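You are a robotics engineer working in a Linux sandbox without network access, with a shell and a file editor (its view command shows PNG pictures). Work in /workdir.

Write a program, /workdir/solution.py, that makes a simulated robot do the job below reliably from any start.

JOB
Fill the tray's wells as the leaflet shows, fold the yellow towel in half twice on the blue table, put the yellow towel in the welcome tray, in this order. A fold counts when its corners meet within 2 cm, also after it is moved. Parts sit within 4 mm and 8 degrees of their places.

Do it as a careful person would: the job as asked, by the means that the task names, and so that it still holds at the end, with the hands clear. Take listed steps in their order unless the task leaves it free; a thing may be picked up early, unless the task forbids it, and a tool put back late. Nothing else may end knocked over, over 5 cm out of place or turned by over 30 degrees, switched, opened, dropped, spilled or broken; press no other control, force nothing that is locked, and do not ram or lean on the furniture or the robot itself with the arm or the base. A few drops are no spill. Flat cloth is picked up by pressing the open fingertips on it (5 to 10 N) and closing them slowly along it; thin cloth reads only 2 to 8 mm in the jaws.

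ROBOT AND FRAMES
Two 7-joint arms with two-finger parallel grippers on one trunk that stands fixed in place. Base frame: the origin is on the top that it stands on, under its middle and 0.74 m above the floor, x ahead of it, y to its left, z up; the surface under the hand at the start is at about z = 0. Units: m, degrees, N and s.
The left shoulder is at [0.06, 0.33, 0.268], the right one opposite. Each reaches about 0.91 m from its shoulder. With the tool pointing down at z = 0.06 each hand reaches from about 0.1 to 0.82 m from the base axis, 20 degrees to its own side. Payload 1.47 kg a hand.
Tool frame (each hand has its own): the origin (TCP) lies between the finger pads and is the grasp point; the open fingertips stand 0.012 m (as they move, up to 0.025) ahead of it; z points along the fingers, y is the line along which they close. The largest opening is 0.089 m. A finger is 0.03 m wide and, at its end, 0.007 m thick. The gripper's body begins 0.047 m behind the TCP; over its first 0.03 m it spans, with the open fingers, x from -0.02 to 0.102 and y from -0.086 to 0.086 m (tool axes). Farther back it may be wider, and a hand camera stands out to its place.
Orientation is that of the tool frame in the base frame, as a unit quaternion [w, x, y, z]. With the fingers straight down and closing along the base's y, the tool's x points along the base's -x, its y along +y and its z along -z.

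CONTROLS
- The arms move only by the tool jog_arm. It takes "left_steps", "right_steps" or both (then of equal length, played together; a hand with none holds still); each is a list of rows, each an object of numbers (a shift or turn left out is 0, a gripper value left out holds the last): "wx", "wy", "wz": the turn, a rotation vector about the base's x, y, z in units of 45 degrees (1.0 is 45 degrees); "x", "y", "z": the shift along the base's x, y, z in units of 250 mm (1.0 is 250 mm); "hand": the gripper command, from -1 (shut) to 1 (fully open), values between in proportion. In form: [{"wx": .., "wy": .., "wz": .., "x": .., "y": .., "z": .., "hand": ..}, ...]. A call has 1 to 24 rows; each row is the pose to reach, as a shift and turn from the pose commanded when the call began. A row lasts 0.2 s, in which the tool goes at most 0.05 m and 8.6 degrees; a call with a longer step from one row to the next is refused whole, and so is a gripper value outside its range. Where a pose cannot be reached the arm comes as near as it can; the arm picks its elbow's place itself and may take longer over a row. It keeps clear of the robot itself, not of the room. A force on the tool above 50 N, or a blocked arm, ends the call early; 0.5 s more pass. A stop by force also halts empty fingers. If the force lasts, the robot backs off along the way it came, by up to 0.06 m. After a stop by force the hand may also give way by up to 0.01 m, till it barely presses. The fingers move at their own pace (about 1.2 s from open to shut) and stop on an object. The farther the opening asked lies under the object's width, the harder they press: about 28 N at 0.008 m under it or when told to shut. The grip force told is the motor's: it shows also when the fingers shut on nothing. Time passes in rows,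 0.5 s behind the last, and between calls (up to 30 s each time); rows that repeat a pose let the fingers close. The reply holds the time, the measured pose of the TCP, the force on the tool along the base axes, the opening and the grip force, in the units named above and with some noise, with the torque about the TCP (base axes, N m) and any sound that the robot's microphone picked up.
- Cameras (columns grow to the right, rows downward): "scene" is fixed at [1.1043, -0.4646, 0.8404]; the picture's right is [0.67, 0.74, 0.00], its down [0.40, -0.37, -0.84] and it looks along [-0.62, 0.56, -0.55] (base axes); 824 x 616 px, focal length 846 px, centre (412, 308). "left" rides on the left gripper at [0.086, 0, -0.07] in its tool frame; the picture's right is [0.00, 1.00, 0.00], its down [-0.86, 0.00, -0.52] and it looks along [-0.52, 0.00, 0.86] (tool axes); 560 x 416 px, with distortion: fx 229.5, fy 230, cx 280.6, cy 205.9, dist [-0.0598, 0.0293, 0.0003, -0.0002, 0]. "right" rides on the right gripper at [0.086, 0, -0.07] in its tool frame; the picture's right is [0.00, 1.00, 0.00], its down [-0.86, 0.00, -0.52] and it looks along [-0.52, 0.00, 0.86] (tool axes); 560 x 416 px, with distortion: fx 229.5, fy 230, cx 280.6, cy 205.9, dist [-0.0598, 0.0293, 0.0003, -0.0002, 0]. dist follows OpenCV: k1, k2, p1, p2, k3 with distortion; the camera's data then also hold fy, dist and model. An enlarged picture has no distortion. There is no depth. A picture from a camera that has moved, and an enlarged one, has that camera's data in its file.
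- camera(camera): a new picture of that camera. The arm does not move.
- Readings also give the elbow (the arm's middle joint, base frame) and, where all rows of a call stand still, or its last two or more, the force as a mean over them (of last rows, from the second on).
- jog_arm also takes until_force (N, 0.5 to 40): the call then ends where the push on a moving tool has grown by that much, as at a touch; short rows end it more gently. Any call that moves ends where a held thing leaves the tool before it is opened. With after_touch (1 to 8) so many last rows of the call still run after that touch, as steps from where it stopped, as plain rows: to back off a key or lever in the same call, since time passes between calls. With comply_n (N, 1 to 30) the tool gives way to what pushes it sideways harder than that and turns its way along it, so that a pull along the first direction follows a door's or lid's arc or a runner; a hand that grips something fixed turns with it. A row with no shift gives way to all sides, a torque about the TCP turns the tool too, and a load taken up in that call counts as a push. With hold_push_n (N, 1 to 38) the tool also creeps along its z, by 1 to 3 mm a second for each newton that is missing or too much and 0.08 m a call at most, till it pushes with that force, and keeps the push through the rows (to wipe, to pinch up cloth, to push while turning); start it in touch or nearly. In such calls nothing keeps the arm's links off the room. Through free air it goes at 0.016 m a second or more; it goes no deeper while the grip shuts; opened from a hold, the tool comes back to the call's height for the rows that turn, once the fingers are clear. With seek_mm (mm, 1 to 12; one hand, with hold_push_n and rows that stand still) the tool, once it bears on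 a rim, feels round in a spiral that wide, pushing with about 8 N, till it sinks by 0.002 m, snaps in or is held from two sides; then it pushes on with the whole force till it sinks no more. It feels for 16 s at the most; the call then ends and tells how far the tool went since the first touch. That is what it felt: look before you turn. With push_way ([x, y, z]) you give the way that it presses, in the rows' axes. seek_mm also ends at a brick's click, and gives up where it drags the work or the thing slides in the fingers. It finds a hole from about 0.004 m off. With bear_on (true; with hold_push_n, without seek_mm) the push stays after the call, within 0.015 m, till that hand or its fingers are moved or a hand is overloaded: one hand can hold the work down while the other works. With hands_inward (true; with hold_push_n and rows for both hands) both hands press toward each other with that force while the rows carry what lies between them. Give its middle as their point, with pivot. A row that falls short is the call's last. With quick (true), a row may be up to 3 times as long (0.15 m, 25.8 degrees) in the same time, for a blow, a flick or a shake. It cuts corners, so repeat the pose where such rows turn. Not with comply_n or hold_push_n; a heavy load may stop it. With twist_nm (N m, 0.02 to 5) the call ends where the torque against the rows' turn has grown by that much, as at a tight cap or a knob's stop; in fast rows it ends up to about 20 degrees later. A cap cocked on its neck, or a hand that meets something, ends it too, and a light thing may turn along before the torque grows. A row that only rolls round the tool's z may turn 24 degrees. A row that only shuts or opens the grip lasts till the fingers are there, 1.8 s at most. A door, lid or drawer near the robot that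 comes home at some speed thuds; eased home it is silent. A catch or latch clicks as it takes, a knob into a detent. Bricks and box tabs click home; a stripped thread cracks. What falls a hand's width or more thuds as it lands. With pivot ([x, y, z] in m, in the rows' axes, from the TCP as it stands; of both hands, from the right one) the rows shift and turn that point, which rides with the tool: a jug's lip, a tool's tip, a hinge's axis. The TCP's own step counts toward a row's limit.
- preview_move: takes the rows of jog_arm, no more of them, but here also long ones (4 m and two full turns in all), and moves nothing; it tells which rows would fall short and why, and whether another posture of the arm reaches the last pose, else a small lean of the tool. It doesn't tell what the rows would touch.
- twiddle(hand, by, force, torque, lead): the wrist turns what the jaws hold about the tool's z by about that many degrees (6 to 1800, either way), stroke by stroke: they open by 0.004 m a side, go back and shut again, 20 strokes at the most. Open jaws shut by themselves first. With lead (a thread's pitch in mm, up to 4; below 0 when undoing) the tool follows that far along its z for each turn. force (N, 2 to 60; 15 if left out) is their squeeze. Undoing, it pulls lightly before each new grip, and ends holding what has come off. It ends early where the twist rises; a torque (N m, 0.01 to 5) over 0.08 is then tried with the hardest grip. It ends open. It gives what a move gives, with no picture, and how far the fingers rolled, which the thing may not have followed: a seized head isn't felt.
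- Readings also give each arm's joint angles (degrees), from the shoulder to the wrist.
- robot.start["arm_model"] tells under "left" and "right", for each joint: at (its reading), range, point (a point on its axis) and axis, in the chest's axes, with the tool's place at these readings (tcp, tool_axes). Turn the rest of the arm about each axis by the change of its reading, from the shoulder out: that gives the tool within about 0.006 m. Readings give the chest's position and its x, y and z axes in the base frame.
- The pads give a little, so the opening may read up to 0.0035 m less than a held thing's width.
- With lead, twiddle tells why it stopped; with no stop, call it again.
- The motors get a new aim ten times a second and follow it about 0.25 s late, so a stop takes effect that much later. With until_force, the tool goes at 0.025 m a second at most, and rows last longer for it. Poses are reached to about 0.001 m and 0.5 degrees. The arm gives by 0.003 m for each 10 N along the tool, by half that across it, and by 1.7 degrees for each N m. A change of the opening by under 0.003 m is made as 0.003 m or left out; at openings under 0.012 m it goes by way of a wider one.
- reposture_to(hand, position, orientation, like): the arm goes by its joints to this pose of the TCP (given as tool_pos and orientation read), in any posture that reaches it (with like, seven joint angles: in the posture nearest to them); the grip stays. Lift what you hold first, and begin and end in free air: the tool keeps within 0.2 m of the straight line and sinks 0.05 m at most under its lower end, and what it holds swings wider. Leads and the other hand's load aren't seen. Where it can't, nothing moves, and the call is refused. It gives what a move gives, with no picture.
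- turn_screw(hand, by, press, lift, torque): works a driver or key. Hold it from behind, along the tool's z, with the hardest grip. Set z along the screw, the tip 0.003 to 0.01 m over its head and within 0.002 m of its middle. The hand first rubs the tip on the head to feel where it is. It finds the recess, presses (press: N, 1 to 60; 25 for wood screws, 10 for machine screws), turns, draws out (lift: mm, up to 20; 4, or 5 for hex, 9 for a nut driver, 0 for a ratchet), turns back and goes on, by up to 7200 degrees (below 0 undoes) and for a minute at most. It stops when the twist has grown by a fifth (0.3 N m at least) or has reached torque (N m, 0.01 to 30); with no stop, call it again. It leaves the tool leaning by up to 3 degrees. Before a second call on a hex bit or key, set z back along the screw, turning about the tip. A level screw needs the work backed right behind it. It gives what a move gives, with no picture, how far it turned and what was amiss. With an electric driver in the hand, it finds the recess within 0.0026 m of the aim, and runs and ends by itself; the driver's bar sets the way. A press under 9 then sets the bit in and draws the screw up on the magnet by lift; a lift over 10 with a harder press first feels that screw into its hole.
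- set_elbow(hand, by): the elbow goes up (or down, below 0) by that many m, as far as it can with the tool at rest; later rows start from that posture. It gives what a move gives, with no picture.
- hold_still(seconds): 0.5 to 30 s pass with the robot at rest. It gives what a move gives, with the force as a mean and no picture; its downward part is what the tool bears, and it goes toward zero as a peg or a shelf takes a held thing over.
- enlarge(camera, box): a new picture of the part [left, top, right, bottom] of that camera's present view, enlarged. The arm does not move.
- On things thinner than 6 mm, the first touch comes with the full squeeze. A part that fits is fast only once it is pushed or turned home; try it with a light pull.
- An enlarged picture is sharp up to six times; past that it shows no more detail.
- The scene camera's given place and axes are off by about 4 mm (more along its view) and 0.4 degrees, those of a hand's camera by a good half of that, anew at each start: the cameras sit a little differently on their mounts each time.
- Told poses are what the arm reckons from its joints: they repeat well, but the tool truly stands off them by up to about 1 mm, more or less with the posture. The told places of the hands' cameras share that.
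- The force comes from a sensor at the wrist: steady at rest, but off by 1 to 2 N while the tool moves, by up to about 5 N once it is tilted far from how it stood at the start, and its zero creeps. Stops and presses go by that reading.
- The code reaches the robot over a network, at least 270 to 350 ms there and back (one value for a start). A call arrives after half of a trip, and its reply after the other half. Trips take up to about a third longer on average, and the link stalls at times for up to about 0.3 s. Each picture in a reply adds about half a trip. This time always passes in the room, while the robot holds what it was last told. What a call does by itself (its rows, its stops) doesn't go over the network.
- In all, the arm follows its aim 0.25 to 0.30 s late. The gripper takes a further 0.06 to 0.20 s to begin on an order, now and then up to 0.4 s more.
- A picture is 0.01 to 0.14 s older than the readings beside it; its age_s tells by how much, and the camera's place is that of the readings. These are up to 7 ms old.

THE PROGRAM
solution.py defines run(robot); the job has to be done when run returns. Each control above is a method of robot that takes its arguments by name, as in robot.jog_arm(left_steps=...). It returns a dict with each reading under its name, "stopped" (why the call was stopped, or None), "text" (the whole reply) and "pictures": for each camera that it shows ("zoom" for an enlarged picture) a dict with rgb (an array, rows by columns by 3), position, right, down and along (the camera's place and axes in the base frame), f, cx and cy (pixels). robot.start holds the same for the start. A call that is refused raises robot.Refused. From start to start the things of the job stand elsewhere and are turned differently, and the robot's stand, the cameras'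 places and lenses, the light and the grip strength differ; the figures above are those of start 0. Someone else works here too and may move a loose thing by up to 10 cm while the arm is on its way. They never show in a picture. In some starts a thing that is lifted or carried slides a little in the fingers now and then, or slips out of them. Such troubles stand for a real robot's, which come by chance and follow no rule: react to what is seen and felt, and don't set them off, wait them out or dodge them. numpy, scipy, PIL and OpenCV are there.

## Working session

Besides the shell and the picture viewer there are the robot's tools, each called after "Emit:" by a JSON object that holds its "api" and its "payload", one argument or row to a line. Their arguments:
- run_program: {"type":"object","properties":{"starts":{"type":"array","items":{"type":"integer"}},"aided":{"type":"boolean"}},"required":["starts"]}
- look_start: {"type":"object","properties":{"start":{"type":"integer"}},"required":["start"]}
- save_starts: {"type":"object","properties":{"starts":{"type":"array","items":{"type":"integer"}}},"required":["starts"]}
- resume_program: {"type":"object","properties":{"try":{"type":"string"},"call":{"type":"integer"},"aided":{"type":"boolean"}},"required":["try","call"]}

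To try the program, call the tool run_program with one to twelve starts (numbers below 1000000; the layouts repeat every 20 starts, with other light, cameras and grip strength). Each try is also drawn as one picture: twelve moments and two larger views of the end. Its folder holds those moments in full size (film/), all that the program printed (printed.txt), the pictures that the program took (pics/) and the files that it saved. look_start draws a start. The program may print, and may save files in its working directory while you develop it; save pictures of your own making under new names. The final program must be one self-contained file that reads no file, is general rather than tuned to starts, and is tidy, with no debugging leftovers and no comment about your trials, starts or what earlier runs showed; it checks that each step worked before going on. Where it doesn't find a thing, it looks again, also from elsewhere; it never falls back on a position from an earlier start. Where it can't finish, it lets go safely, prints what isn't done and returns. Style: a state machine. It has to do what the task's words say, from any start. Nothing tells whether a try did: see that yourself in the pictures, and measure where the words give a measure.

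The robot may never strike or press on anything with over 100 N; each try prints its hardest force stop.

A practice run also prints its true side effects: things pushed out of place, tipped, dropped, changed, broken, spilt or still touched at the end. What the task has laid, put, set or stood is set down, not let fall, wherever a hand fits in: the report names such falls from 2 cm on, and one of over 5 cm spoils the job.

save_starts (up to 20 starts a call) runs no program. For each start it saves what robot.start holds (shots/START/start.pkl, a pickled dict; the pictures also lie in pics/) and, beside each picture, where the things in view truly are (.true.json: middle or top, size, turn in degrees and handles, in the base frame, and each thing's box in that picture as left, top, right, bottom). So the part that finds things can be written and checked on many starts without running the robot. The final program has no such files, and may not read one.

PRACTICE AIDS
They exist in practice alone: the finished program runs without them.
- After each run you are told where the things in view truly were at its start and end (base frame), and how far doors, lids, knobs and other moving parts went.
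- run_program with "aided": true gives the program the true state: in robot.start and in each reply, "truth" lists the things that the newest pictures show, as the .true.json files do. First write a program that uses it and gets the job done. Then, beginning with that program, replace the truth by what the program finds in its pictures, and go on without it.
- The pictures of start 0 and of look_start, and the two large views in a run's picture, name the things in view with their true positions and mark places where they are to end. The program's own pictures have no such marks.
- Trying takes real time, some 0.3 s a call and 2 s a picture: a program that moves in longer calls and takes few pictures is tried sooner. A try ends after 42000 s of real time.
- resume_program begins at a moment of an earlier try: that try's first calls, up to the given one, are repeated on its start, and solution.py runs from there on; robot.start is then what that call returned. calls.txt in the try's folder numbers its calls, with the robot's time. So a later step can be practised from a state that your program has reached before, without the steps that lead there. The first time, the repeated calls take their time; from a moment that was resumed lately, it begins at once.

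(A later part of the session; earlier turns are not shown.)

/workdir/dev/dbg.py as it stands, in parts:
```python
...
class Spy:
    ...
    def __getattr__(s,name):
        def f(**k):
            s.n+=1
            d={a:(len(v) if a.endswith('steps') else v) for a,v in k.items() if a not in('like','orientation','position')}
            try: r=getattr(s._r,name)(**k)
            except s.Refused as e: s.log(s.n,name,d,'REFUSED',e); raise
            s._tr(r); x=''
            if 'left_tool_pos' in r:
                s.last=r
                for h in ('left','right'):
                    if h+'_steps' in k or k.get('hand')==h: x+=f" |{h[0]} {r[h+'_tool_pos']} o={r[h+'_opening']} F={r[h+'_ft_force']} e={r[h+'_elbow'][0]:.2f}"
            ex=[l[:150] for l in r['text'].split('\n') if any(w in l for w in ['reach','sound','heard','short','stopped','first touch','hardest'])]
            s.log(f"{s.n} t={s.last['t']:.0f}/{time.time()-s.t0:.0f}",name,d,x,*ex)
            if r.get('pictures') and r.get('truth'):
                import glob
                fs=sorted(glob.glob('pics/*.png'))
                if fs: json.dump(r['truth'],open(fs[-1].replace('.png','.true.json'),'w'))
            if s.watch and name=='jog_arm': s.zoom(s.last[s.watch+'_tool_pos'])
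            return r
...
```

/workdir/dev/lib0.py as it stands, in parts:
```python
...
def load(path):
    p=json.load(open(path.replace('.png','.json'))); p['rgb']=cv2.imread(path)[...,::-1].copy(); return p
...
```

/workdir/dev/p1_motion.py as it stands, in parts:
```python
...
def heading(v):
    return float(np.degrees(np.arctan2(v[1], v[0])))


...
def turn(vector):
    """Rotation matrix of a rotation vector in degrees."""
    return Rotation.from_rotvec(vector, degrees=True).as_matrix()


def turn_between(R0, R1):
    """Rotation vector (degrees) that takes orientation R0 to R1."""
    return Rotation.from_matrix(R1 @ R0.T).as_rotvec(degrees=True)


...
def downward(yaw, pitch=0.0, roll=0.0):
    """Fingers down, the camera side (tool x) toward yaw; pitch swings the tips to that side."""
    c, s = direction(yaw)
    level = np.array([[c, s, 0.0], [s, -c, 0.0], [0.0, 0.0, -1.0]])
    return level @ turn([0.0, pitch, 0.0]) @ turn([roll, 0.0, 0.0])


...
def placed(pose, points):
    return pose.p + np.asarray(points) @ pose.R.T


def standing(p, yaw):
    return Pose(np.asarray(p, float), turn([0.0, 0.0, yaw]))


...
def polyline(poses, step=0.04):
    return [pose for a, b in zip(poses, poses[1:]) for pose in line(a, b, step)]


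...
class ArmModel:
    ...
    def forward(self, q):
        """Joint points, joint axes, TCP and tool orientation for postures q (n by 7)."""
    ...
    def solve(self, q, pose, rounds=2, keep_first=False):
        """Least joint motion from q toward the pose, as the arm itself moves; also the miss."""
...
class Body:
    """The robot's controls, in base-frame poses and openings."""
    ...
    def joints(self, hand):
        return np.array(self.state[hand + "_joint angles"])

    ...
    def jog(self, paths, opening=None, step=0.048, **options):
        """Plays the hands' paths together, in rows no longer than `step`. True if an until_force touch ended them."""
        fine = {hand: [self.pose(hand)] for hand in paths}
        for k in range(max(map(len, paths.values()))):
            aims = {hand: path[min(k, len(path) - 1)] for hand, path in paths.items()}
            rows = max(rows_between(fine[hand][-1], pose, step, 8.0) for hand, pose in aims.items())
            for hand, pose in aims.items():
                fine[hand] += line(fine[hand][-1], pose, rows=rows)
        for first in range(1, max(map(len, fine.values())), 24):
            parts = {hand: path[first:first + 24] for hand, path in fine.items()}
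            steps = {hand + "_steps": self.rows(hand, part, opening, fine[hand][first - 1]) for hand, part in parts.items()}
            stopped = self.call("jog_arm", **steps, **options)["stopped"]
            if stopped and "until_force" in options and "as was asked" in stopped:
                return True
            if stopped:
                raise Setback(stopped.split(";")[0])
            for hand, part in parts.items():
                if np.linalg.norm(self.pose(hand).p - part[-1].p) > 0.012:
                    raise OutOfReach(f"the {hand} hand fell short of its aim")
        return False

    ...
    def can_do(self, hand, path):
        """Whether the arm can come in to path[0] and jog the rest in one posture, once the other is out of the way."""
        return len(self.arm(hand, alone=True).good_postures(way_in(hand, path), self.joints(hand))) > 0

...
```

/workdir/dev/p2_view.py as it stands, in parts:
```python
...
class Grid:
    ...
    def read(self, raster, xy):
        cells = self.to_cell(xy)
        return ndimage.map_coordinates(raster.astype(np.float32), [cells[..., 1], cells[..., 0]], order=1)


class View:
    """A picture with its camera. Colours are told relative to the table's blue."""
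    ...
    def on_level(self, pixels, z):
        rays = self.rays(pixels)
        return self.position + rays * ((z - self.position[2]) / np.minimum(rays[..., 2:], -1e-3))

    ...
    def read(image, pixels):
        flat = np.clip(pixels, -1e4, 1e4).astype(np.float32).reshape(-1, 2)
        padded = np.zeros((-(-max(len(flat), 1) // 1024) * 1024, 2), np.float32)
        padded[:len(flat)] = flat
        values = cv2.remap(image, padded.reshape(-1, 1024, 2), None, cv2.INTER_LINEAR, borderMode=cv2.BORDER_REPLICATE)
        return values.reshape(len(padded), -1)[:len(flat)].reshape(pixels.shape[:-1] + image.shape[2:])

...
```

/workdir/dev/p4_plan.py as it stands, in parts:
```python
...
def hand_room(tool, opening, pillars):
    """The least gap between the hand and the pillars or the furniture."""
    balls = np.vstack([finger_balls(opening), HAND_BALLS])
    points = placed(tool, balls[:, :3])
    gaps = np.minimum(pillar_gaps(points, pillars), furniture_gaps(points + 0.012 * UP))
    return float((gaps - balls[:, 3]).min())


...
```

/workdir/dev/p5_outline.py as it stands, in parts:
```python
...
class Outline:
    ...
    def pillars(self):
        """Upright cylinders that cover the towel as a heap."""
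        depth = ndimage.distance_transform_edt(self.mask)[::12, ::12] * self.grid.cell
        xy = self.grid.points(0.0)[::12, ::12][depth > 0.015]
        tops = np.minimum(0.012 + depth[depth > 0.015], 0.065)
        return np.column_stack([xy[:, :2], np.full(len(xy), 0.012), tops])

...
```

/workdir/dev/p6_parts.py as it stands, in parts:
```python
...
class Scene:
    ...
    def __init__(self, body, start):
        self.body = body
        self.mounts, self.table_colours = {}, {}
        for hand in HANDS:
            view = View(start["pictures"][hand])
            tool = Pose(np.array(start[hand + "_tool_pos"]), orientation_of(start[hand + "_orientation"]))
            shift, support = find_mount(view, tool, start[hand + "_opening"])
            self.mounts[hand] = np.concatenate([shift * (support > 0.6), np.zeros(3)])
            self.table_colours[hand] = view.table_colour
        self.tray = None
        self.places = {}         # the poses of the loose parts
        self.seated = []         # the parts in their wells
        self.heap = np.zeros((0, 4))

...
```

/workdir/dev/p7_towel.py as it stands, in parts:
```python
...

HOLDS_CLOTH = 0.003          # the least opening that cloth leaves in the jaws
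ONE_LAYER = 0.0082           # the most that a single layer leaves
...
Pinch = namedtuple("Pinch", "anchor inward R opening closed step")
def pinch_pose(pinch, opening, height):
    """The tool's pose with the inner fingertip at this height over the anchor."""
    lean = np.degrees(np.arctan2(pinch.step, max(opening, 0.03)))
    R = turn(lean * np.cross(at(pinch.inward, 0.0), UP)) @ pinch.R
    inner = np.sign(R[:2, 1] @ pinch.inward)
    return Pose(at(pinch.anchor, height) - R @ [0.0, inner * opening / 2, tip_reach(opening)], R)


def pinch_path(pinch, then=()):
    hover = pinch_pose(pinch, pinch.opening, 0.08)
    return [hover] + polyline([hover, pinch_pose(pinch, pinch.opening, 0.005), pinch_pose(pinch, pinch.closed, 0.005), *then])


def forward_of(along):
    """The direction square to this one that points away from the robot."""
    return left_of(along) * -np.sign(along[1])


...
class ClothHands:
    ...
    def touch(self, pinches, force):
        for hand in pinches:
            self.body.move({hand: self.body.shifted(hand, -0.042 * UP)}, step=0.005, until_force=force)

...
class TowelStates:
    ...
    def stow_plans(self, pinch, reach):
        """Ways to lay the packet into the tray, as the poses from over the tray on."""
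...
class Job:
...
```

View /workdir/view/a.jpg

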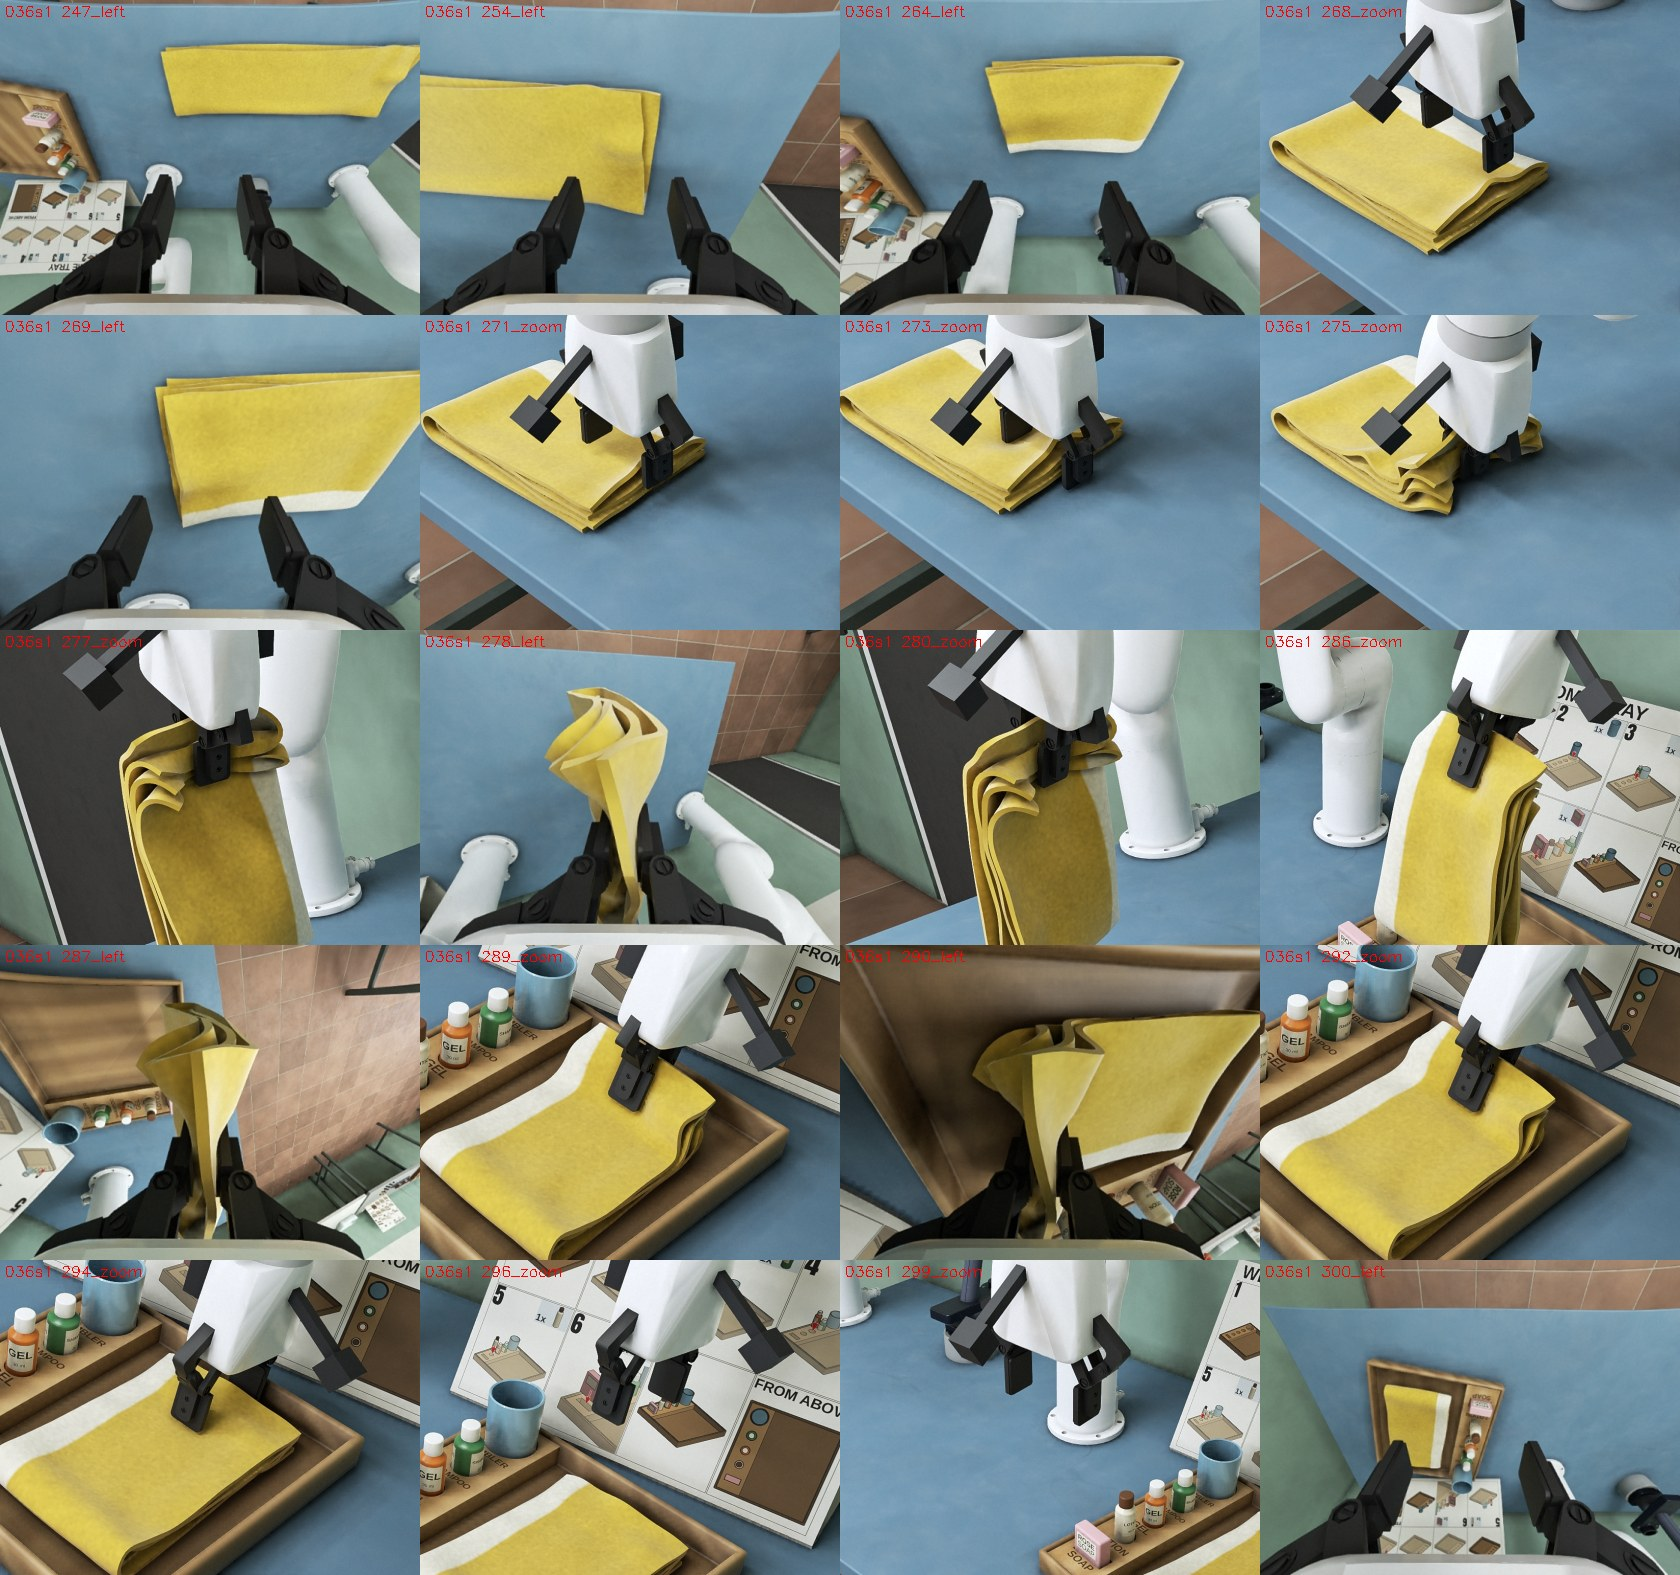

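```bash
cd /workdir/dev; cat p3c_find.py; cat p3b_fit.py
```

```text
from p3b_fit import *
#<
# ----------------------------------------------------------------------------
# Finding the parts and the tray
# ----------------------------------------------------------------------------

def colour_scores(part, views, middles, turns):
    """How well the pictures show the part at each of many poses; 1 is best."""
    skin = middles[:, None] + (part.skin - part.middle) @ turns.transpose(0, 2, 1)
    normals = part.normals @ turns.transpose(0, 2, 1)
    own = part.pieces[0][1]
    total, seen = np.zeros(len(middles)), np.full(len(middles), 0.15)
    for view in views:
        toward = view.position - middles
        facing = (normals @ (toward / np.linalg.norm(toward, axis=1, keepdims=True))[..., None])[..., 0]
        pixels = view.project(skin)
        visible = view.sees(skin) * (1 - view.read(view.colour("black"), pixels))
        weights = np.maximum(facing, 0.0)
        weights /= weights.sum(1, keepdims=True)
        fits = np.zeros(facing.shape)
        for paint in set(part.paints):
            these = [p == paint for p in part.paints]
            fits[:, these] = view.read(view.colour(*paint), pixels[:, these])
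        rim = np.abs(facing) < 0.4
        halo = (view.sample(view.colour(own), skin + 0.011 * normals) * rim).sum(1) / np.maximum(rim.sum(1), 1)
        share = (weights * visible).sum(1)
        total += (weights * visible * fits).sum(1) - 0.8 * halo * share
        seen += share
    return total / seen


def climb(score, middle, R, slack, rounds=5, count=160):
    """Improves a pose by trying random changes that get smaller; slack is in mm and degrees."""
    random, best = np.random.default_rng(0), -np.inf
    for k in range(rounds):
        changes = random.normal(size=(count, 6)) * slack * 0.65 ** k
        changes[0] = 0.0
        middles, turns = middle + changes[:, :3] / 1000, turn(changes[:, 3:]) @ R
        scores = score(middles, turns)
        middle, R, best = middles[scores.argmax()], turns[scores.argmax()], scores.max()
    return best, middle, R


def rests(part, fallen):
    """The ways in which a part can rest on a level top, as (orientation, height of its middle)."""
    ways = [([0, 0, 0], part.height / 2, 360 if part.is_round else 15, 180)]
    if fallen:
        ways += [([0, 90, 0], part.half[0], 20, 360), ([0, 180, 0], part.height / 2, 360 if part.is_round else 15, 180)]
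        ways += [] if part.is_round else [([90, 0, 0], part.half[1], 20, 360)]
    return [(turn([0, 0, yaw]) @ turn(tip), height) for tip, height, step, span in ways for yaw in range(0, span, step)]


def refine_part(part, views, pose, free=False, reaches=(5, 3, 2, 1.5)):
    slack = [6, 6, 4, 6, 6, 6] if free else [6, 6, 0.3, 0.1, 0.1, 0.1 if part.is_round and is_upright(pose) else 8]
    return fit_outline(views, part_sketch(part), pose, slack, reaches, pivot=placed(pose, part.middle))


def settle_part(part, views, pose, free=False):
    """The best of the outline fits that start at the pose and a little beside it."""
    away = unit(at(pose.p - views[0].position, 0.0))
    shifts = [by * away for by in (0.0, 0.005, -0.005, -0.01)] + [by * np.cross(UP, away) for by in (0.004, -0.004)]
    fits = [refine_part(part, views, Pose(pose.p + shift, pose.R), free) for shift in shifts]
    return max(fits, key=lambda fit: fit[1])[0]


def part_merit(part, views, pose):
    """How surely the part is at this pose, by colours and edges; above 0.3 it is there."""
    colours = colour_scores(part, views, placed(pose, [part.middle]), pose.R[None])[0]
    edges = fit_outline(views, part_sketch(part), pose, [0.01] * 6, (2,))[1]
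    return max(colours, 0.0) * (0.35 + edges)


def find_part(part, views, spots, fallen=False):
    """The likeliest pose of a part over these spots of the table, and its merit."""
    def score(middles, turns):
        return colour_scores(part, views, middles, turns)

    hints = [cv2.dilate(view.colour(part.pieces[-1][1] if part.name == "lotion" else part.pieces[0][1]), disc(12))
             for view in views]
    trials = []
    for R, height in rests(part, fallen):
        for lift in (0.0, 0.025) if fallen else (0.0,):
            middles = spots + (height + lift) * UP
            hinted = [view.sees(middles) * view.sample(hint, middles) for view, hint in zip(views, hints)]
            middles = middles[np.max(hinted, 0) > 0.7]
            if len(middles):
                scores = score(middles, np.tile(R, (len(middles), 1, 1)))
                trials += [(scores[k], middles[k], R, lift) for k in np.argsort(-scores)[:12]]
    trials.sort(key=lambda trial: -trial[0])
    tried, found = [], [(None, 0.0)]
    for _, middle, R, lift in trials:
        if len(tried) >= (7 if fallen else 3):
            break
        if any(np.linalg.norm(middle - m) < 0.02 and R[:, 2] @ S[:, 2] > 0.8 and abs(R[2, 1] - S[2, 1]) < 0.5
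               for m, S in tried):
            continue
        tried.append((middle, R))
        for free in ([True] if lift else [False, True] if fallen else [False]):
            _, centre, S = climb(score, middle, R, np.array([6, 6, 8, 12, 12, 12] if free else [5, 5, 0, 0, 0, 10]))
            pose = settle_part(part, views, Pose(centre - S @ part.middle, S), free)
            if placed(pose, part.points)[:, 2].min() > -0.006:
                found.append((pose, part_merit(part, views, pose) * (0.85 if free else 1.0)))
    return max(found, key=lambda entry: entry[1])


def level_search(view, image, points, weights, around, shifts, yaws):
    """The level pose near `around` at which the weighted points see the most in the image."""
    moves = np.array([[x, y, 0.0] for x in shifts[0] for y in shifts[1]])
    best = (-np.inf, around)
    for yaw in yaws:
        pose = Pose(around.p, turn([0.0, 0.0, yaw]) @ around.R)
        spots = placed(pose, points) + moves[:, None]
        scores = (view.sample(image, spots) * view.sees(spots)) @ weights / np.abs(weights).sum()
        scores -= 0.05 * np.linalg.norm(moves, axis=1) + 1e-4 * abs(yaw)
        if scores.max() > best[0]:
            best = (scores.max(), Pose(pose.p + moves[scores.argmax()], pose.R))
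    return best


def steps(reach, step):
    return np.arange(-reach, reach + step / 2, step)


def tray_by_outline(view, around, reach, yaws):
    """The tray's pose within a few mm, from where the oak ends."""
    oak = (2 * view.colour("oak") - 1) * (1 - view.colour("black"))
    along = np.linspace(-0.93, 0.93, 12)
    square = np.array([way for t in along for way in ([1, t], [-1, t], [t, 1], [t, -1])])
    weights = np.repeat([1.0, -1.0], len(square))
    pose = around
    for gap, shifts, turns in ((0.014, (steps(reach[0], 0.012), steps(reach[1], 0.012)), yaws),
                               (0.005, (steps(0.015, 0.003),) * 2, steps(4, 1.0))):
        flat = np.vstack([square * (TRAY_HALF - gap), square * (TRAY_HALF + gap)])
        score, pose = level_search(view, oak, np.hstack([flat, np.full((len(flat), 1), 0.024)]), weights, pose, shifts, turns)
    return score, pose


def tray_by_wells(view, around, empty, in_the_way, reach):
    """The tray's pose from the rims of the empty wells, and the share of them that is seen there."""
    sketch = wells_sketch(empty, in_the_way)
    rim = sketch(view, around)[0][::3]
    if len(rim) < 6:
        return around, 0.0
    centres = np.array([at(part.well, WELL_TOP) for part in empty])
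    outward = rim - centres[np.linalg.norm(rim[:, None] - centres, axis=2).argmin(1)]
    outward *= 0.0025 / np.linalg.norm(outward, axis=1, keepdims=True)
    pivot = rim.mean(0)
    shifted = compose(around, standing(pivot, 0.0))
    _, shifted = level_search(view, view.shades.mean(2), np.vstack([rim + outward, rim - outward]) - pivot,
                              np.repeat([1.0, -1.0], len(rim)), shifted, (steps(reach, 0.0015),) * 2, steps(200 * reach, 1.0))
    guess = compose(shifted, standing(-pivot, 0.0))
    return fit_outline([view], sketch, guess, [3, 3, 0.8, 0.15, 0.15, 1], (2, 1, 1), pivot=shifted.p, dark_inside=True)


def find_tray(view, empty, in_the_way=(), last=None):
    """The tray's pose, or None. Without a last pose its empty wells tell which way it faces."""
    if last is None:
        score, rough = tray_by_outline(view, standing([0.27, 0.62, 0.0], 0.0), (0.15, 0.26), steps(45, 3.0))
        guesses = [compose(rough, standing(np.zeros(3), 90.0 * k)) for k in range(4)]
    else:
        score, rough = tray_by_outline(view, last, (0.12, 0.12), steps(24, 3.0))
        guesses = [rough]
    if not empty:
        return rough if score > 0.3 else None
    pose, support = max((tray_by_wells(view, guess, empty, in_the_way, 0.015) for guess in guesses), key=lambda fit: fit[1])
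    return pose if support > 0.55 else None


def part_in_hand(part, view, tool, hold, felt=False):
    """The pose of a held part, which may have slid or swung between the pads, or None.

    With `felt`, a touch has just told how far down it hangs.
    """
    downs = (0.0,) if felt else (0.0, 0.004, -0.004, 0.008, 0.012, -0.008, 0.016)
    trials = [(ahead, down, 0) for ahead in (0.0, 0.003, -0.003) for down in downs]
    trials += [(0.0, down, swing) for swing in (6, -6, 14, -14, 22, -22) for down in downs[:4]]
    best, best_support = None, 0.56
    for count, (ahead, down, swing) in enumerate(trials):
        moved = Pose(tool.p + tool.R @ [ahead, 0.0, 0.0] - down * UP, tool.R @ turn([0.0, swing, 0.0]))
        slack = [2.5, 1.0, 0.7 if felt else 4, 0.6, 5 if swing else 0.6, 0.3]
        pose, support = fit_outline([view], part_sketch(part), compose(moved, inverse(hold)), slack, (3, 2, 1, 1),
                                    axes=downward(heading(tool.R[:, 1]) + 90.0), pivot=tool.p)
        support -= 2 * abs(down) + 0.08 * bool(swing)
        if support > best_support:
            best, best_support = pose, support
        if best_support > 0.7 and count >= 3 * len(downs) - 1:
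            break
    return best


def stands_in_well(part, view, tray):
    """Whether the picture shows the outline of the part where it stands out of its well."""
    def sketch(view, pose):
        points, normals = part_sketch(part)(view, pose)
        shown = (points[:, 2] > WELL_TOP) & (view.sample(view.colour("black"), placed(pose, points)) < 0.5)
        return points[shown], normals[shown]

    fits = [fit_outline([view], sketch, seat(part, Pose(tray.p + shift, tray.R)), [2, 2, 0.5, 0.5, 0.5, 1], (3, 2, 1))
            for shift in 0.003 * np.array([[0, 0, 0], [1, 0, 0], [-1, 0, 0], [0, 1, 0], [0, -1, 0]])]
    return max(support for _, support in fits)
from p3_things import *
#<
# ----------------------------------------------------------------------------
# Fitting outlines to the edges in pictures
# ----------------------------------------------------------------------------

def hulls(view, part, pose):
    """The outlines of a part's pieces as (model points, pixels), the nearest piece first."""
    outlines = []
    for points, _ in sorted(part.pieces, key=lambda piece: np.linalg.norm(placed(pose, piece[0].mean(0)) - view.position)):
        pixels = view.project(placed(pose, points)).astype(np.float32)
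        order = cv2.convexHull(pixels, clockwise=False, returnPoints=False)[:, 0]
        outlines.append((points[order], pixels[order]))
    return outlines


def depth_inside(pixels, hull):
    """How far (px) each pixel lies inside a convex outline."""
    sides = np.roll(hull, -1, 0) - hull
    sides = sides / np.maximum(np.linalg.norm(sides, axis=1, keepdims=True), 1e-6)
    offsets = pixels[:, None] - hull
    return (sides[:, 0] * offsets[..., 1] - sides[:, 1] * offsets[..., 0]).min(1)


def beads(points, pixels, spacing):
    """Evenly spaced points of a closed outline, with their outward normals in the picture."""
    points, pixels = np.vstack([points, points[:1]]), np.vstack([pixels, pixels[:1]])
    way = np.concatenate([[0.0], np.cumsum(np.linalg.norm(np.diff(pixels, axis=0), axis=1))])
    marks = np.linspace(0, way[-1], int(np.clip(way[-1] / spacing, 12, 160)), endpoint=False)
    sides = np.diff(pixels, axis=0)[np.searchsorted(way, marks, "right") - 1]
    normals = sides[:, ::-1] * [1, -1] / np.maximum(np.linalg.norm(sides, axis=1, keepdims=True), 1e-6)
    return np.stack([np.interp(marks, way, column) for column in points.T], 1), normals


def uncovered(view, pose, points, normals, covers):
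    pixels = view.project(placed(pose, points))
    keep = view.sees(placed(pose, points), 3)
    for hull in covers:
        keep &= depth_inside(pixels, hull) < -1.5
    return points[keep], normals[keep]


def part_sketch(part):
    def sketch(view, pose):
        found, covers = [], []
        for points, pixels in hulls(view, part, pose):
            found.append(uncovered(view, pose, *beads(points, pixels, 2.5), covers))
            covers.append(pixels)
        return np.vstack([f[0] for f in found]), np.vstack([f[1] for f in found])
    return sketch


def well_rim(part):
    if part.is_round:
        flat = direction(np.arange(0.0, 360.0, 5.0)).T
    else:
        flat = np.array([[1, 1], [-1, 1], [-1, -1], [1, -1]])
    return np.hstack([part.well + flat * part.well_half, np.full((len(flat), 1), WELL_TOP)])


def wells_sketch(parts, in_the_way=()):
    """The rims of these parts' wells, less what the (part, pose) pairs hide."""
    def sketch(view, pose):
        covers = [pixels for thing in in_the_way for _, pixels in hulls(view, *thing)]
        found = []
        for part in parts:
            rim = well_rim(part)[::-1]
            found.append(uncovered(view, pose, *beads(rim, view.project(placed(pose, rim)), 2.0), covers))
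        return np.vstack([f[0] for f in found]), np.vstack([f[1] for f in found])
    return sketch


def find_edges(view, pixels, normals, reach, dark_inside):
    """Along each normal, the offset (px) and strength of the likeliest edge."""
    offsets = np.arange(-reach - 1.0, reach + 1.01, 0.5)
    profile = view.read(view.shades, pixels[:, None] + offsets[:, None] * normals[:, None])
    steps = profile[:, 2:] - profile[:, :-2]
    strength = np.maximum(steps.sum(2), 0.0) / 1.7 if dark_inside else np.linalg.norm(steps, axis=2)
    before, middle, after = strength[:, :-2], strength[:, 1:-1], strength[:, 2:]
    offsets = offsets[2:-2]
    merit = np.sqrt(middle) * ((middle >= before) & (middle > after)) * np.exp(-0.7 * (offsets / reach) ** 2)
    best = (np.arange(len(pixels)), merit.argmax(1))
    bend = np.maximum(2 * middle[best] - before[best] - after[best], 1e-6)
    between = np.clip((after[best] - before[best]) / (2 * bend), -0.5, 0.5)
    return offsets[best[1]] + 0.5 * between, middle[best] * (merit[best] > 0)


def nudged(pose, change, axes, pivot):
    """The pose shifted (mm) along and turned (degrees) about the columns of `axes`."""
    R = turn(axes @ change[3:])
    return Pose(pivot + R @ (pose.p - pivot) + axes @ change[:3] / 1000, R @ pose.R)


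def fit_outline(views, sketch, guess, slack, reaches, axes=np.eye(3), pivot=None, dark_inside=False):
    """Fits a pose to the edges. `slack` is how far (mm, degrees) it may be off along and about the axes.

    Returns the pose and the share of the outline that lies on an edge.
    """
    slack = np.array(slack, float)
    pivot = guess.p if pivot is None else pivot
    scaled, support = np.zeros(6), 0.0
    for reach in reaches:
        pose, matches = nudged(guess, scaled * slack, axes, pivot), []
        for view in views:
            points, normals = sketch(view, pose)
            if len(points) >= 6:
                pixels = view.project(placed(pose, points))
                px_per_mm = view.focal[0] / np.linalg.norm(placed(pose, points).mean(0) - view.position) / 1000
                offsets, strength = find_edges(view, pixels, normals, max(2.0, np.round(reach * px_per_mm)), dark_inside)
                matches.append((view, points, normals, pixels + offsets[:, None] * normals, np.minimum(strength / 0.05, 1.0)))
        if not matches:
            return guess, 0.0

        def misses(u):
            moved = nudged(guess, u * slack, axes, pivot)
            return np.concatenate([((view.project(placed(moved, points)) - edges) * normals).sum(1)
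                                   for view, points, normals, edges, _ in matches])

        trust = np.concatenate([match[4] for match in matches])
        tolerance = 0.4 + 0.25 * reach
        for _ in range(4):
            miss = misses(scaled)
            J = np.stack([(misses(scaled + 0.01 * e) - miss) / 0.01 for e in np.eye(6)], 1)
            weights = trust / (1 + (miss / tolerance) ** 2) ** 2
            scaled = scaled - np.linalg.solve(J.T @ (weights[:, None] * J) + np.eye(6), J.T @ (weights * miss) + scaled)
        support = float(np.mean(trust * (np.abs(misses(scaled)) < 1.0)))
    return nudged(guess, scaled * slack, axes, pivot), support


# The outline of an open fingertip as its hand's camera sees it: x, y beyond the pad's face, z (tool frame).
FINGERTIP = np.array([[0.015, 0.0079, 0.002], [0.015, 0.0079, 0.012], [0.015, 0.002, 0.012],
                      [0.0135, 0.0, 0.0115], [-0.0135, 0.0, 0.0115], [-0.0135, 0.0, -0.02]])


def find_mount(view, tool, opening):
    """How far a hand's camera sits off its told place, from where it sees the open fingertips."""
    def sketch(view, pose):
        found = []
        for side in (1, -1):
            corners = ((FINGERTIP + [0.0, opening / 2 + 0.0004, 0.0]) * [1, side, 1])[::side]
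            for a, b in zip(corners, corners[1:]):
                ends = view.project(placed(pose, [a, b]))
                count = int(np.linalg.norm(ends[1] - ends[0]) / 1.5)
                normal = unit(ends[1] - ends[0])[::-1] * [-1, 1]
                found += [(point, normal) for point in np.linspace(a, b, count + 2)[1:-1]]
        return tuple(map(np.array, zip(*found)))

    dimmed = copy.copy(view)
    dimmed.shades = np.minimum(view.shades, 0.6)
    fits = [fit_outline([dimmed], sketch, Pose(tool.p + tool.R @ start, tool.R), [4, 4, 4, 0.01, 0.01, 0.01],
                        (5, 3, 2, 1, 1), dark_inside=True)
            for start in ([0, 0, 0], [0.004, 0, 0], [-0.004, 0, 0], [0, 0.004, 0], [0, -0.004, 0], [0, 0, 0.005], [0, 0, -0.005])]
    seen, support = max(fits, key=lambda fit: fit[1])
    return view.told_axes @ (tool.p - seen.p), support
```

```bash
cd /workdir/dev; cat > t31.py <<'E'
from dat import *
from p7_towel import *
import time
class Fake:
    class Refused(Exception): pass
    def __init__(s,n):
        s.start=pickle.load(open(f'/workdir/shots/{n}/start.pkl','rb'))
def tray_of(n):
    for f in sorted(glob.glob(f'/workdir/shots/{n}/pics/*.true.json'))+sorted(glob.glob(f'/workdir/shots/{n}/*.true.json')):
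        for t in json.load(open(f)):
            if 'oak' in t['name']: return standing(at(t['centre'],0),t['yaw'])
if __name__=='__main__':
  for n in range(20):
    r=Fake(n); job=Job(r,r.start); job.scene.tray=tray_of(n); job.scene.seated=list(PARTS); T=job.towel; b=job.body
    along=np.array([0,1.0]); end=np.array([0.38,T.centre+0.26]); out=[]; t0=time.time()
    for facing in (forward_of(along),-forward_of(along)):
        pinch = Pinch(end - 0.069 * along, -along, downward(heading(facing)), 0.075, 0.02, 0.011)
        lift = [pinch_pose(pinch._replace(anchor=pinch.anchor - back * along), 0.02, z) for back, z in ((0.03, 0.09), (0.12, 0.19), (0.17, 0.26), (0.17, 0.34))]
        for laid,path in T.stow_plans(pinch,0.258-0.069):
            room=min(hand_room(t,0.03,job.scene.pillars(None,False)) for t in path)
            room2=hand_room(pinch_pose(laid,0.075,0.022),0.075,job.scene.pillars(None,False))
            first=pinch_path(pinch,lift); last=[path[0]]+polyline(path)+[pinch_pose(laid,0.075,0.022)]
            out.append(f"{heading(-laid.inward):4.0f} r{room*1000:3.0f},{room2*1000:3.0f} {int(b.can_do('left',first))}{int(b.can_do('left',last))}{int(b.can_do('left',first+arc('left',first[-1],last[0])+last))}")
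    print(n,job.scene.tray.p[:2].round(2),round(heading(job.scene.tray.R[:,0])),round(T.centre,2),' | '.join(out),round(time.time()-t0,1))
E
python3 t31.py; ./lg 031 200 | tail -14
```

```text
165 t=520/2679 {'hold_push_n': 8, left8, right8}  |l [0.3438, 0.232, 0.0328] o=0.0036 F=[-1.1, -0.9, 6.0] e=0.09 |r [0.4124, -0.1324, 0.0327] o=0.0083 F=[-1.5, 0.0, 10.3] e=0.16
166 t=523/2739 {left11, right11}  |l [0.5282, 0.1816, 0.3394] o=0.0029 F=[-0.3, -0.9, -0.4] e=0.12 |r [0.5285, -0.1811, 0.3354] o=0.0075 F=[0.4, 0.4, 0.1] e=0.12
# RECOVER 166
167 t=525/2754 hold_still {'seconds': 0.5} 
168 t=525/2757 preview_move {left11}  every row is in reach
169 t=527/2779 {left10}  |l [0.5259, 0.3745, 0.3302] o=0.0 F=[-0.3, -0.7, 0.1] e=0.10 STOP 5 left: the held thing left the tool; the commanded pose is now the measured one
# RECOVER 169
170 t=528/2795 hold_still {'seconds': 0.5} 
171 t=528/2800 preview_move {left7}  every row is in reach
172 t=532/2833 {left6}  |l [0.4314, 0.5783, 0.3202] o=0.0 F=[-0.3, -0.4, 0.1] e=0.03
173 t=538/2913 {right24}  |r [0.3593, -0.0923, 0.1771] o=0.0075 F=[0.3, 0.3, -0.2] e=0.06
174 t=541/2942 {right5}  |r [0.3606, -0.2493, 0.0605] o=0.0075 F=[0.2, 0.2, 0.1] e=0.06
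175 t=543/2962 {right1}  |r [0.3595, -0.2501, 0.0603] o=0.0497 F=[0.3, 0.1, 0.3] e=0.06
176 t=545/2966 {right3}  |r [0.3595, -0.25, 0.1612] o=0.0497 F=[0.6, 0.2, 0.7] e=-0.01Traceback (most recent call last):
  File "/workdir/dev/t31.py", line 14, in <module>
    r=Fake(n); job=Job(r,r.start); job.scene.tray=tray_of(n); job.scene.seated=list(PARTS); T=job.towel; b=job.body
                                                  ~~~~~~~^^^
  File "/workdir/dev/t31.py", line 11, in tray_of
    if 'oak' in t['name']: return standing(at(t['centre'],0),t['yaw'])
                ~^^^^^^^^
TypeError: string indices must be integers, not 'str'
```

```bash
cd /workdir/dev; sed -i 's/HOLDS_CLOTH = 0.003 /HOLDS_CLOTH = 0.0015/' p7_towel.py; python3 - <<'E'
s=open('t31.py').read()
s=s.replace("for t in json.load(open(f)):","for t in (lambda j:j if isinstance(j,list) else next(v for v in j.values() if isinstance(v,list)))(json.load(open(f))):")
open('t31.py','w').write(s)
E
python3 t31.py
```

```text
0 [0.23 0.63] -168 0.0  -78 r 37, 22 110 |  102 r 37, 22 110 |  102 r 37, 22 110 |  -78 r 22, 12 110 0.5
1 [0.24 0.68] 78 0.0  168 r 37, 22 110 |  -12 r 37, 22 111 |  -12 r 37, 22 111 |  168 r 22, 12 100 0.4
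2 [0.28 0.59] 89 0.0  179 r 37, 22 110 |   -1 r 37, 22 111 |   -1 r 37, 22 110 |  179 r 22, 12 100 0.4
3 [0.28 0.71] 125 0.0   35 r 37, 22 111 | -145 r 37, 22 110 |   35 r 37, 22 111 | -145 r 22, 12 110 0.5
4 [0.27 0.62] -23 0.0   67 r 37, 22 110 | -113 r 37, 22 110 | -113 r 37, 22 110 |   67 r 22, 12 111 0.4
5 [0.25 0.59] -104 0.0  -14 r 37, 22 110 |  166 r 37, 22 110 |  166 r 37, 22 110 |  -14 r 22, 12 110 0.4
6 [0.24 0.63] 163 0.0 -107 r 37, 22 110 |   73 r 37, 22 110 |   73 r 37, 22 110 | -107 r 22, 12 110 0.5
7 [0.26 0.71] -23 0.0   67 r 37, 22 110 | -113 r 37, 22 110 | -113 r 37, 22 110 |   67 r 22, 12 111 0.5
8 [0.26 0.59] 16 0.0  106 r 37, 22 110 |  -74 r 37, 22 110 |  -74 r 37, 22 110 |  106 r 22, 12 110 0.5
9 [0.27 0.6 ] 64 0.0  154 r 37, 22 110 |  -26 r 37, 22 110 |  -26 r 37, 22 110 |  154 r 22, 12 110 0.4
10 [0.31 0.49] -172 -0.05  -82 r 37, 22 100 |   98 r 37, 22 110 |   98 r 37, 22 110 |  -82 r 22, 12 100 0.5
11 [0.28 0.67] 71 0.0  161 r 37, 22 110 |  -19 r 37, 22 111 |  -19 r 37, 22 111 |  161 r 22, 12 100 0.5
12 [0.24 0.6 ] -11 0.0 -101 r 37, 22 110 |   79 r 37, 22 110 | -101 r 37, 22 110 |   79 r 22, 12 110 0.5
13 [0.27 0.7 ] 8 0.0   98 r 37, 22 110 |  -82 r 37, 22 110 |  -82 r 37, 22 111 |   98 r 22, 12 110 0.5
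14 [0.29 0.63] 66 0.0  156 r 37, 22 110 |  -24 r 37, 22 110 |  -24 r 37, 22 111 |  156 r 22, 12 100 0.5
15 [0.27 0.62] -125 0.0  -35 r 37, 22 110 |  145 r 37, 22 110 |  145 r 37, 22 110 |  -35 r 22, 12 110 0.5
16 [0.24 0.66] -13 0.0   77 r 37, 22 110 | -103 r 37, 22 110 | -103 r 37, 22 110 |   77 r 22, 12 111 0.5
17 [0.24 0.61] 14 0.0  -76 r 37, 22 110 |  104 r 37, 22 110 |  -76 r 37, 22 110 |  104 r 22, 12 110 0.5
18 [0.27 0.59] -77 0.0   13 r 37, 22 110 | -167 r 37, 22 110 | -167 r 37, 22 100 |   13 r 22, 12 110 0.5
19 [0.26 0.62] -120 0.0  -30 r 37, 22 110 |  150 r 37, 22 110 |  150 r 37, 22 110 |  -30 r 22, 12 110 0.4
```

```bash
cd /workdir/dev; cat > mock.py <<'E'
"""kinematic mock robot with synthetic pictures of a flat rectangle"""
from t31 import *
class Mock:
    class Refused(Exception): pass
    def __init__(s,n):
        s.start=pickle.load(open(f'/workdir/shots/{n}/start.pkl','rb')); s.state={k:v for k,v in s.start.items() if k!='pictures'}
        s.b=Body(s); s.q={h:s.b.joints(h) for h in HANDS}; s.o=dict.fromkeys(HANDS,0.089); s.rect=None; s.tray=tray_of(n); s.log=[]; s.minz=[]; s.held=0.006; s.sync()
    def pose(s,h):
        _,_,p,R=s.b.arms[h].forward(s.q[h][None]); return Pose(p[0],R[0])
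    def sync(s,stopped=None):
        for h in HANDS:
            P=s.pose(h); x,y,z,w=Rotation.from_matrix(P.R).as_quat()
            s.state={**s.state,h+'_tool_pos':P.p.tolist(),h+'_orientation':[w,x,y,z],h+'_joint angles':s.q[h].tolist(),h+'_opening':max(s.o[h],s.held),'stopped':stopped,'text':'','pictures':{}}
        return s.state
    def jog_arm(s,**k):
        stopped=None
        for h in HANDS:
            rows=k.get(h+'_steps')
            if not rows: continue
            if len(rows)>24: raise s.Refused('rows')
            P=last=s.pose(h)
            for r in rows:
                T=Pose(P.p+0.25*np.array([r.get(c,0) for c in 'xyz']),turn(45*np.array([r.get('w'+c,0) for c in 'xyz']))@P.R)
                if np.linalg.norm(T.p-last.p)>0.05 or np.linalg.norm(turn_between(T.R,last.R))>8.6: raise s.Refused('step')
                last=T
                if 'until_force' in k and (T.p[2]<0.03 or T.p[1]*SIDE[h]>0.2 and T.p[2]>0.3): stopped='as was asked'; break
                s.q[h]=s.b.arms[h].solve(s.q[h][None],T,3)[0][0]
                if 'hand' in r: s.o[h]=(r['hand']+1)/2*0.089
        s.log.append('j'); return s.sync(stopped)
    def preview_move(s,**k): return {'text':'ok'}
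    def hold_still(s,**k): return s.sync()
    def reposture_to(s,hand,position,orientation,like):
        q=np.linspace(s.q[hand],like,17); s.minz.append(round(float(s.b.arms[hand].forward(q)[2][:,2].min()),2)); s.q[hand]=np.array(like); s.log.append('R'); return s.sync()
    def camera(s,camera):
        pic=dict(s.start['pictures'][camera]); P=s.pose(camera); A=np.array([[0,1,0],[-0.857,0,-0.515],[-0.515,0,0.857]])@P.R.T
        pic.update(position=placed(P,CAMERA_IN_TOOL),right=A[0],down=A[1],along=A[2]); v=View(pic)
        px=np.stack(np.meshgrid(np.arange(560),np.arange(416)),-1); im=np.zeros((416,560,3),np.uint8); im[:]=(108,131,151)
        w=v.on_level(px,0.024); l=(w-s.tray.p)@s.tray.R; im[(np.abs(l[...,:2])<TRAY_HALF).all(-1)]=(150,110,65)
        if s.rect:
            pose,half,z=s.rect; l=(v.on_level(px,z)-pose.p)@pose.R; im[(np.abs(l[...,:2])<half).all(-1)]=(220,190,60)
        return {**s.sync(),'pictures':{camera:{**pic,'rgb':im}}}
def mock(n):
    m=Mock(n); job=Job(m,m.start); job.body.state=m.state; job.scene.tray=m.tray; job.scene.seated=list(PARTS); job.stage=job.towel
    for h in HANDS: job.scene.mounts[h]=np.zeros(6)
    return m,job
E
python3 - <<'E'
from mock import *
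m,job=mock(1); a=job.body.arms['left']
for q in ([0,12,0,95,0,73,0],[0,0,0,95,0,85,0],[0,5,0,85,0,90,0],[0,8,0,75,0,97,0],[0,0,0,80,0,100,0],[0,10,0,70,0,100,0]):
    P,_,t,R=a.forward(np.array([q],float)); print(q,t.round(3),R[0][:,2].round(2),P[0,3].round(2))
print(a.limits)
E
```

```text
[0, 12, 0, 95, 0, 73, 0] [[0.598 0.33  0.271]] [ 0. -0. -1.] [0.17 0.33 0.54]
[0, 0, 0, 95, 0, 85, 0] [[0.536 0.33  0.362]] [ 0.  0. -1.] [0.11 0.33 0.56]
[0, 5, 0, 85, 0, 90, 0] [[0.556 0.33  0.386]] [ 0.  0. -1.] [0.14 0.33 0.56]
[0, 8, 0, 75, 0, 97, 0] [[0.559 0.33  0.423]] [ 0.  0. -1.] [0.15 0.33 0.55]
[0, 0, 0, 80, 0, 100, 0] [[0.512 0.33  0.45 ]] [ 0.  0. -1.] [0.11 0.33 0.56]
[0, 10, 0, 70, 0, 100, 0] [[0.562 0.33  0.436]] [ 0.  0. -1.] [0.16 0.33 0.55]
[[-175.  175.]
 [-116.  118.]
 [-175.  175.]
 [  -3.  181.]
 [-175.  175.]
 [ -95.  178.]
 [-175.  175.]]
```

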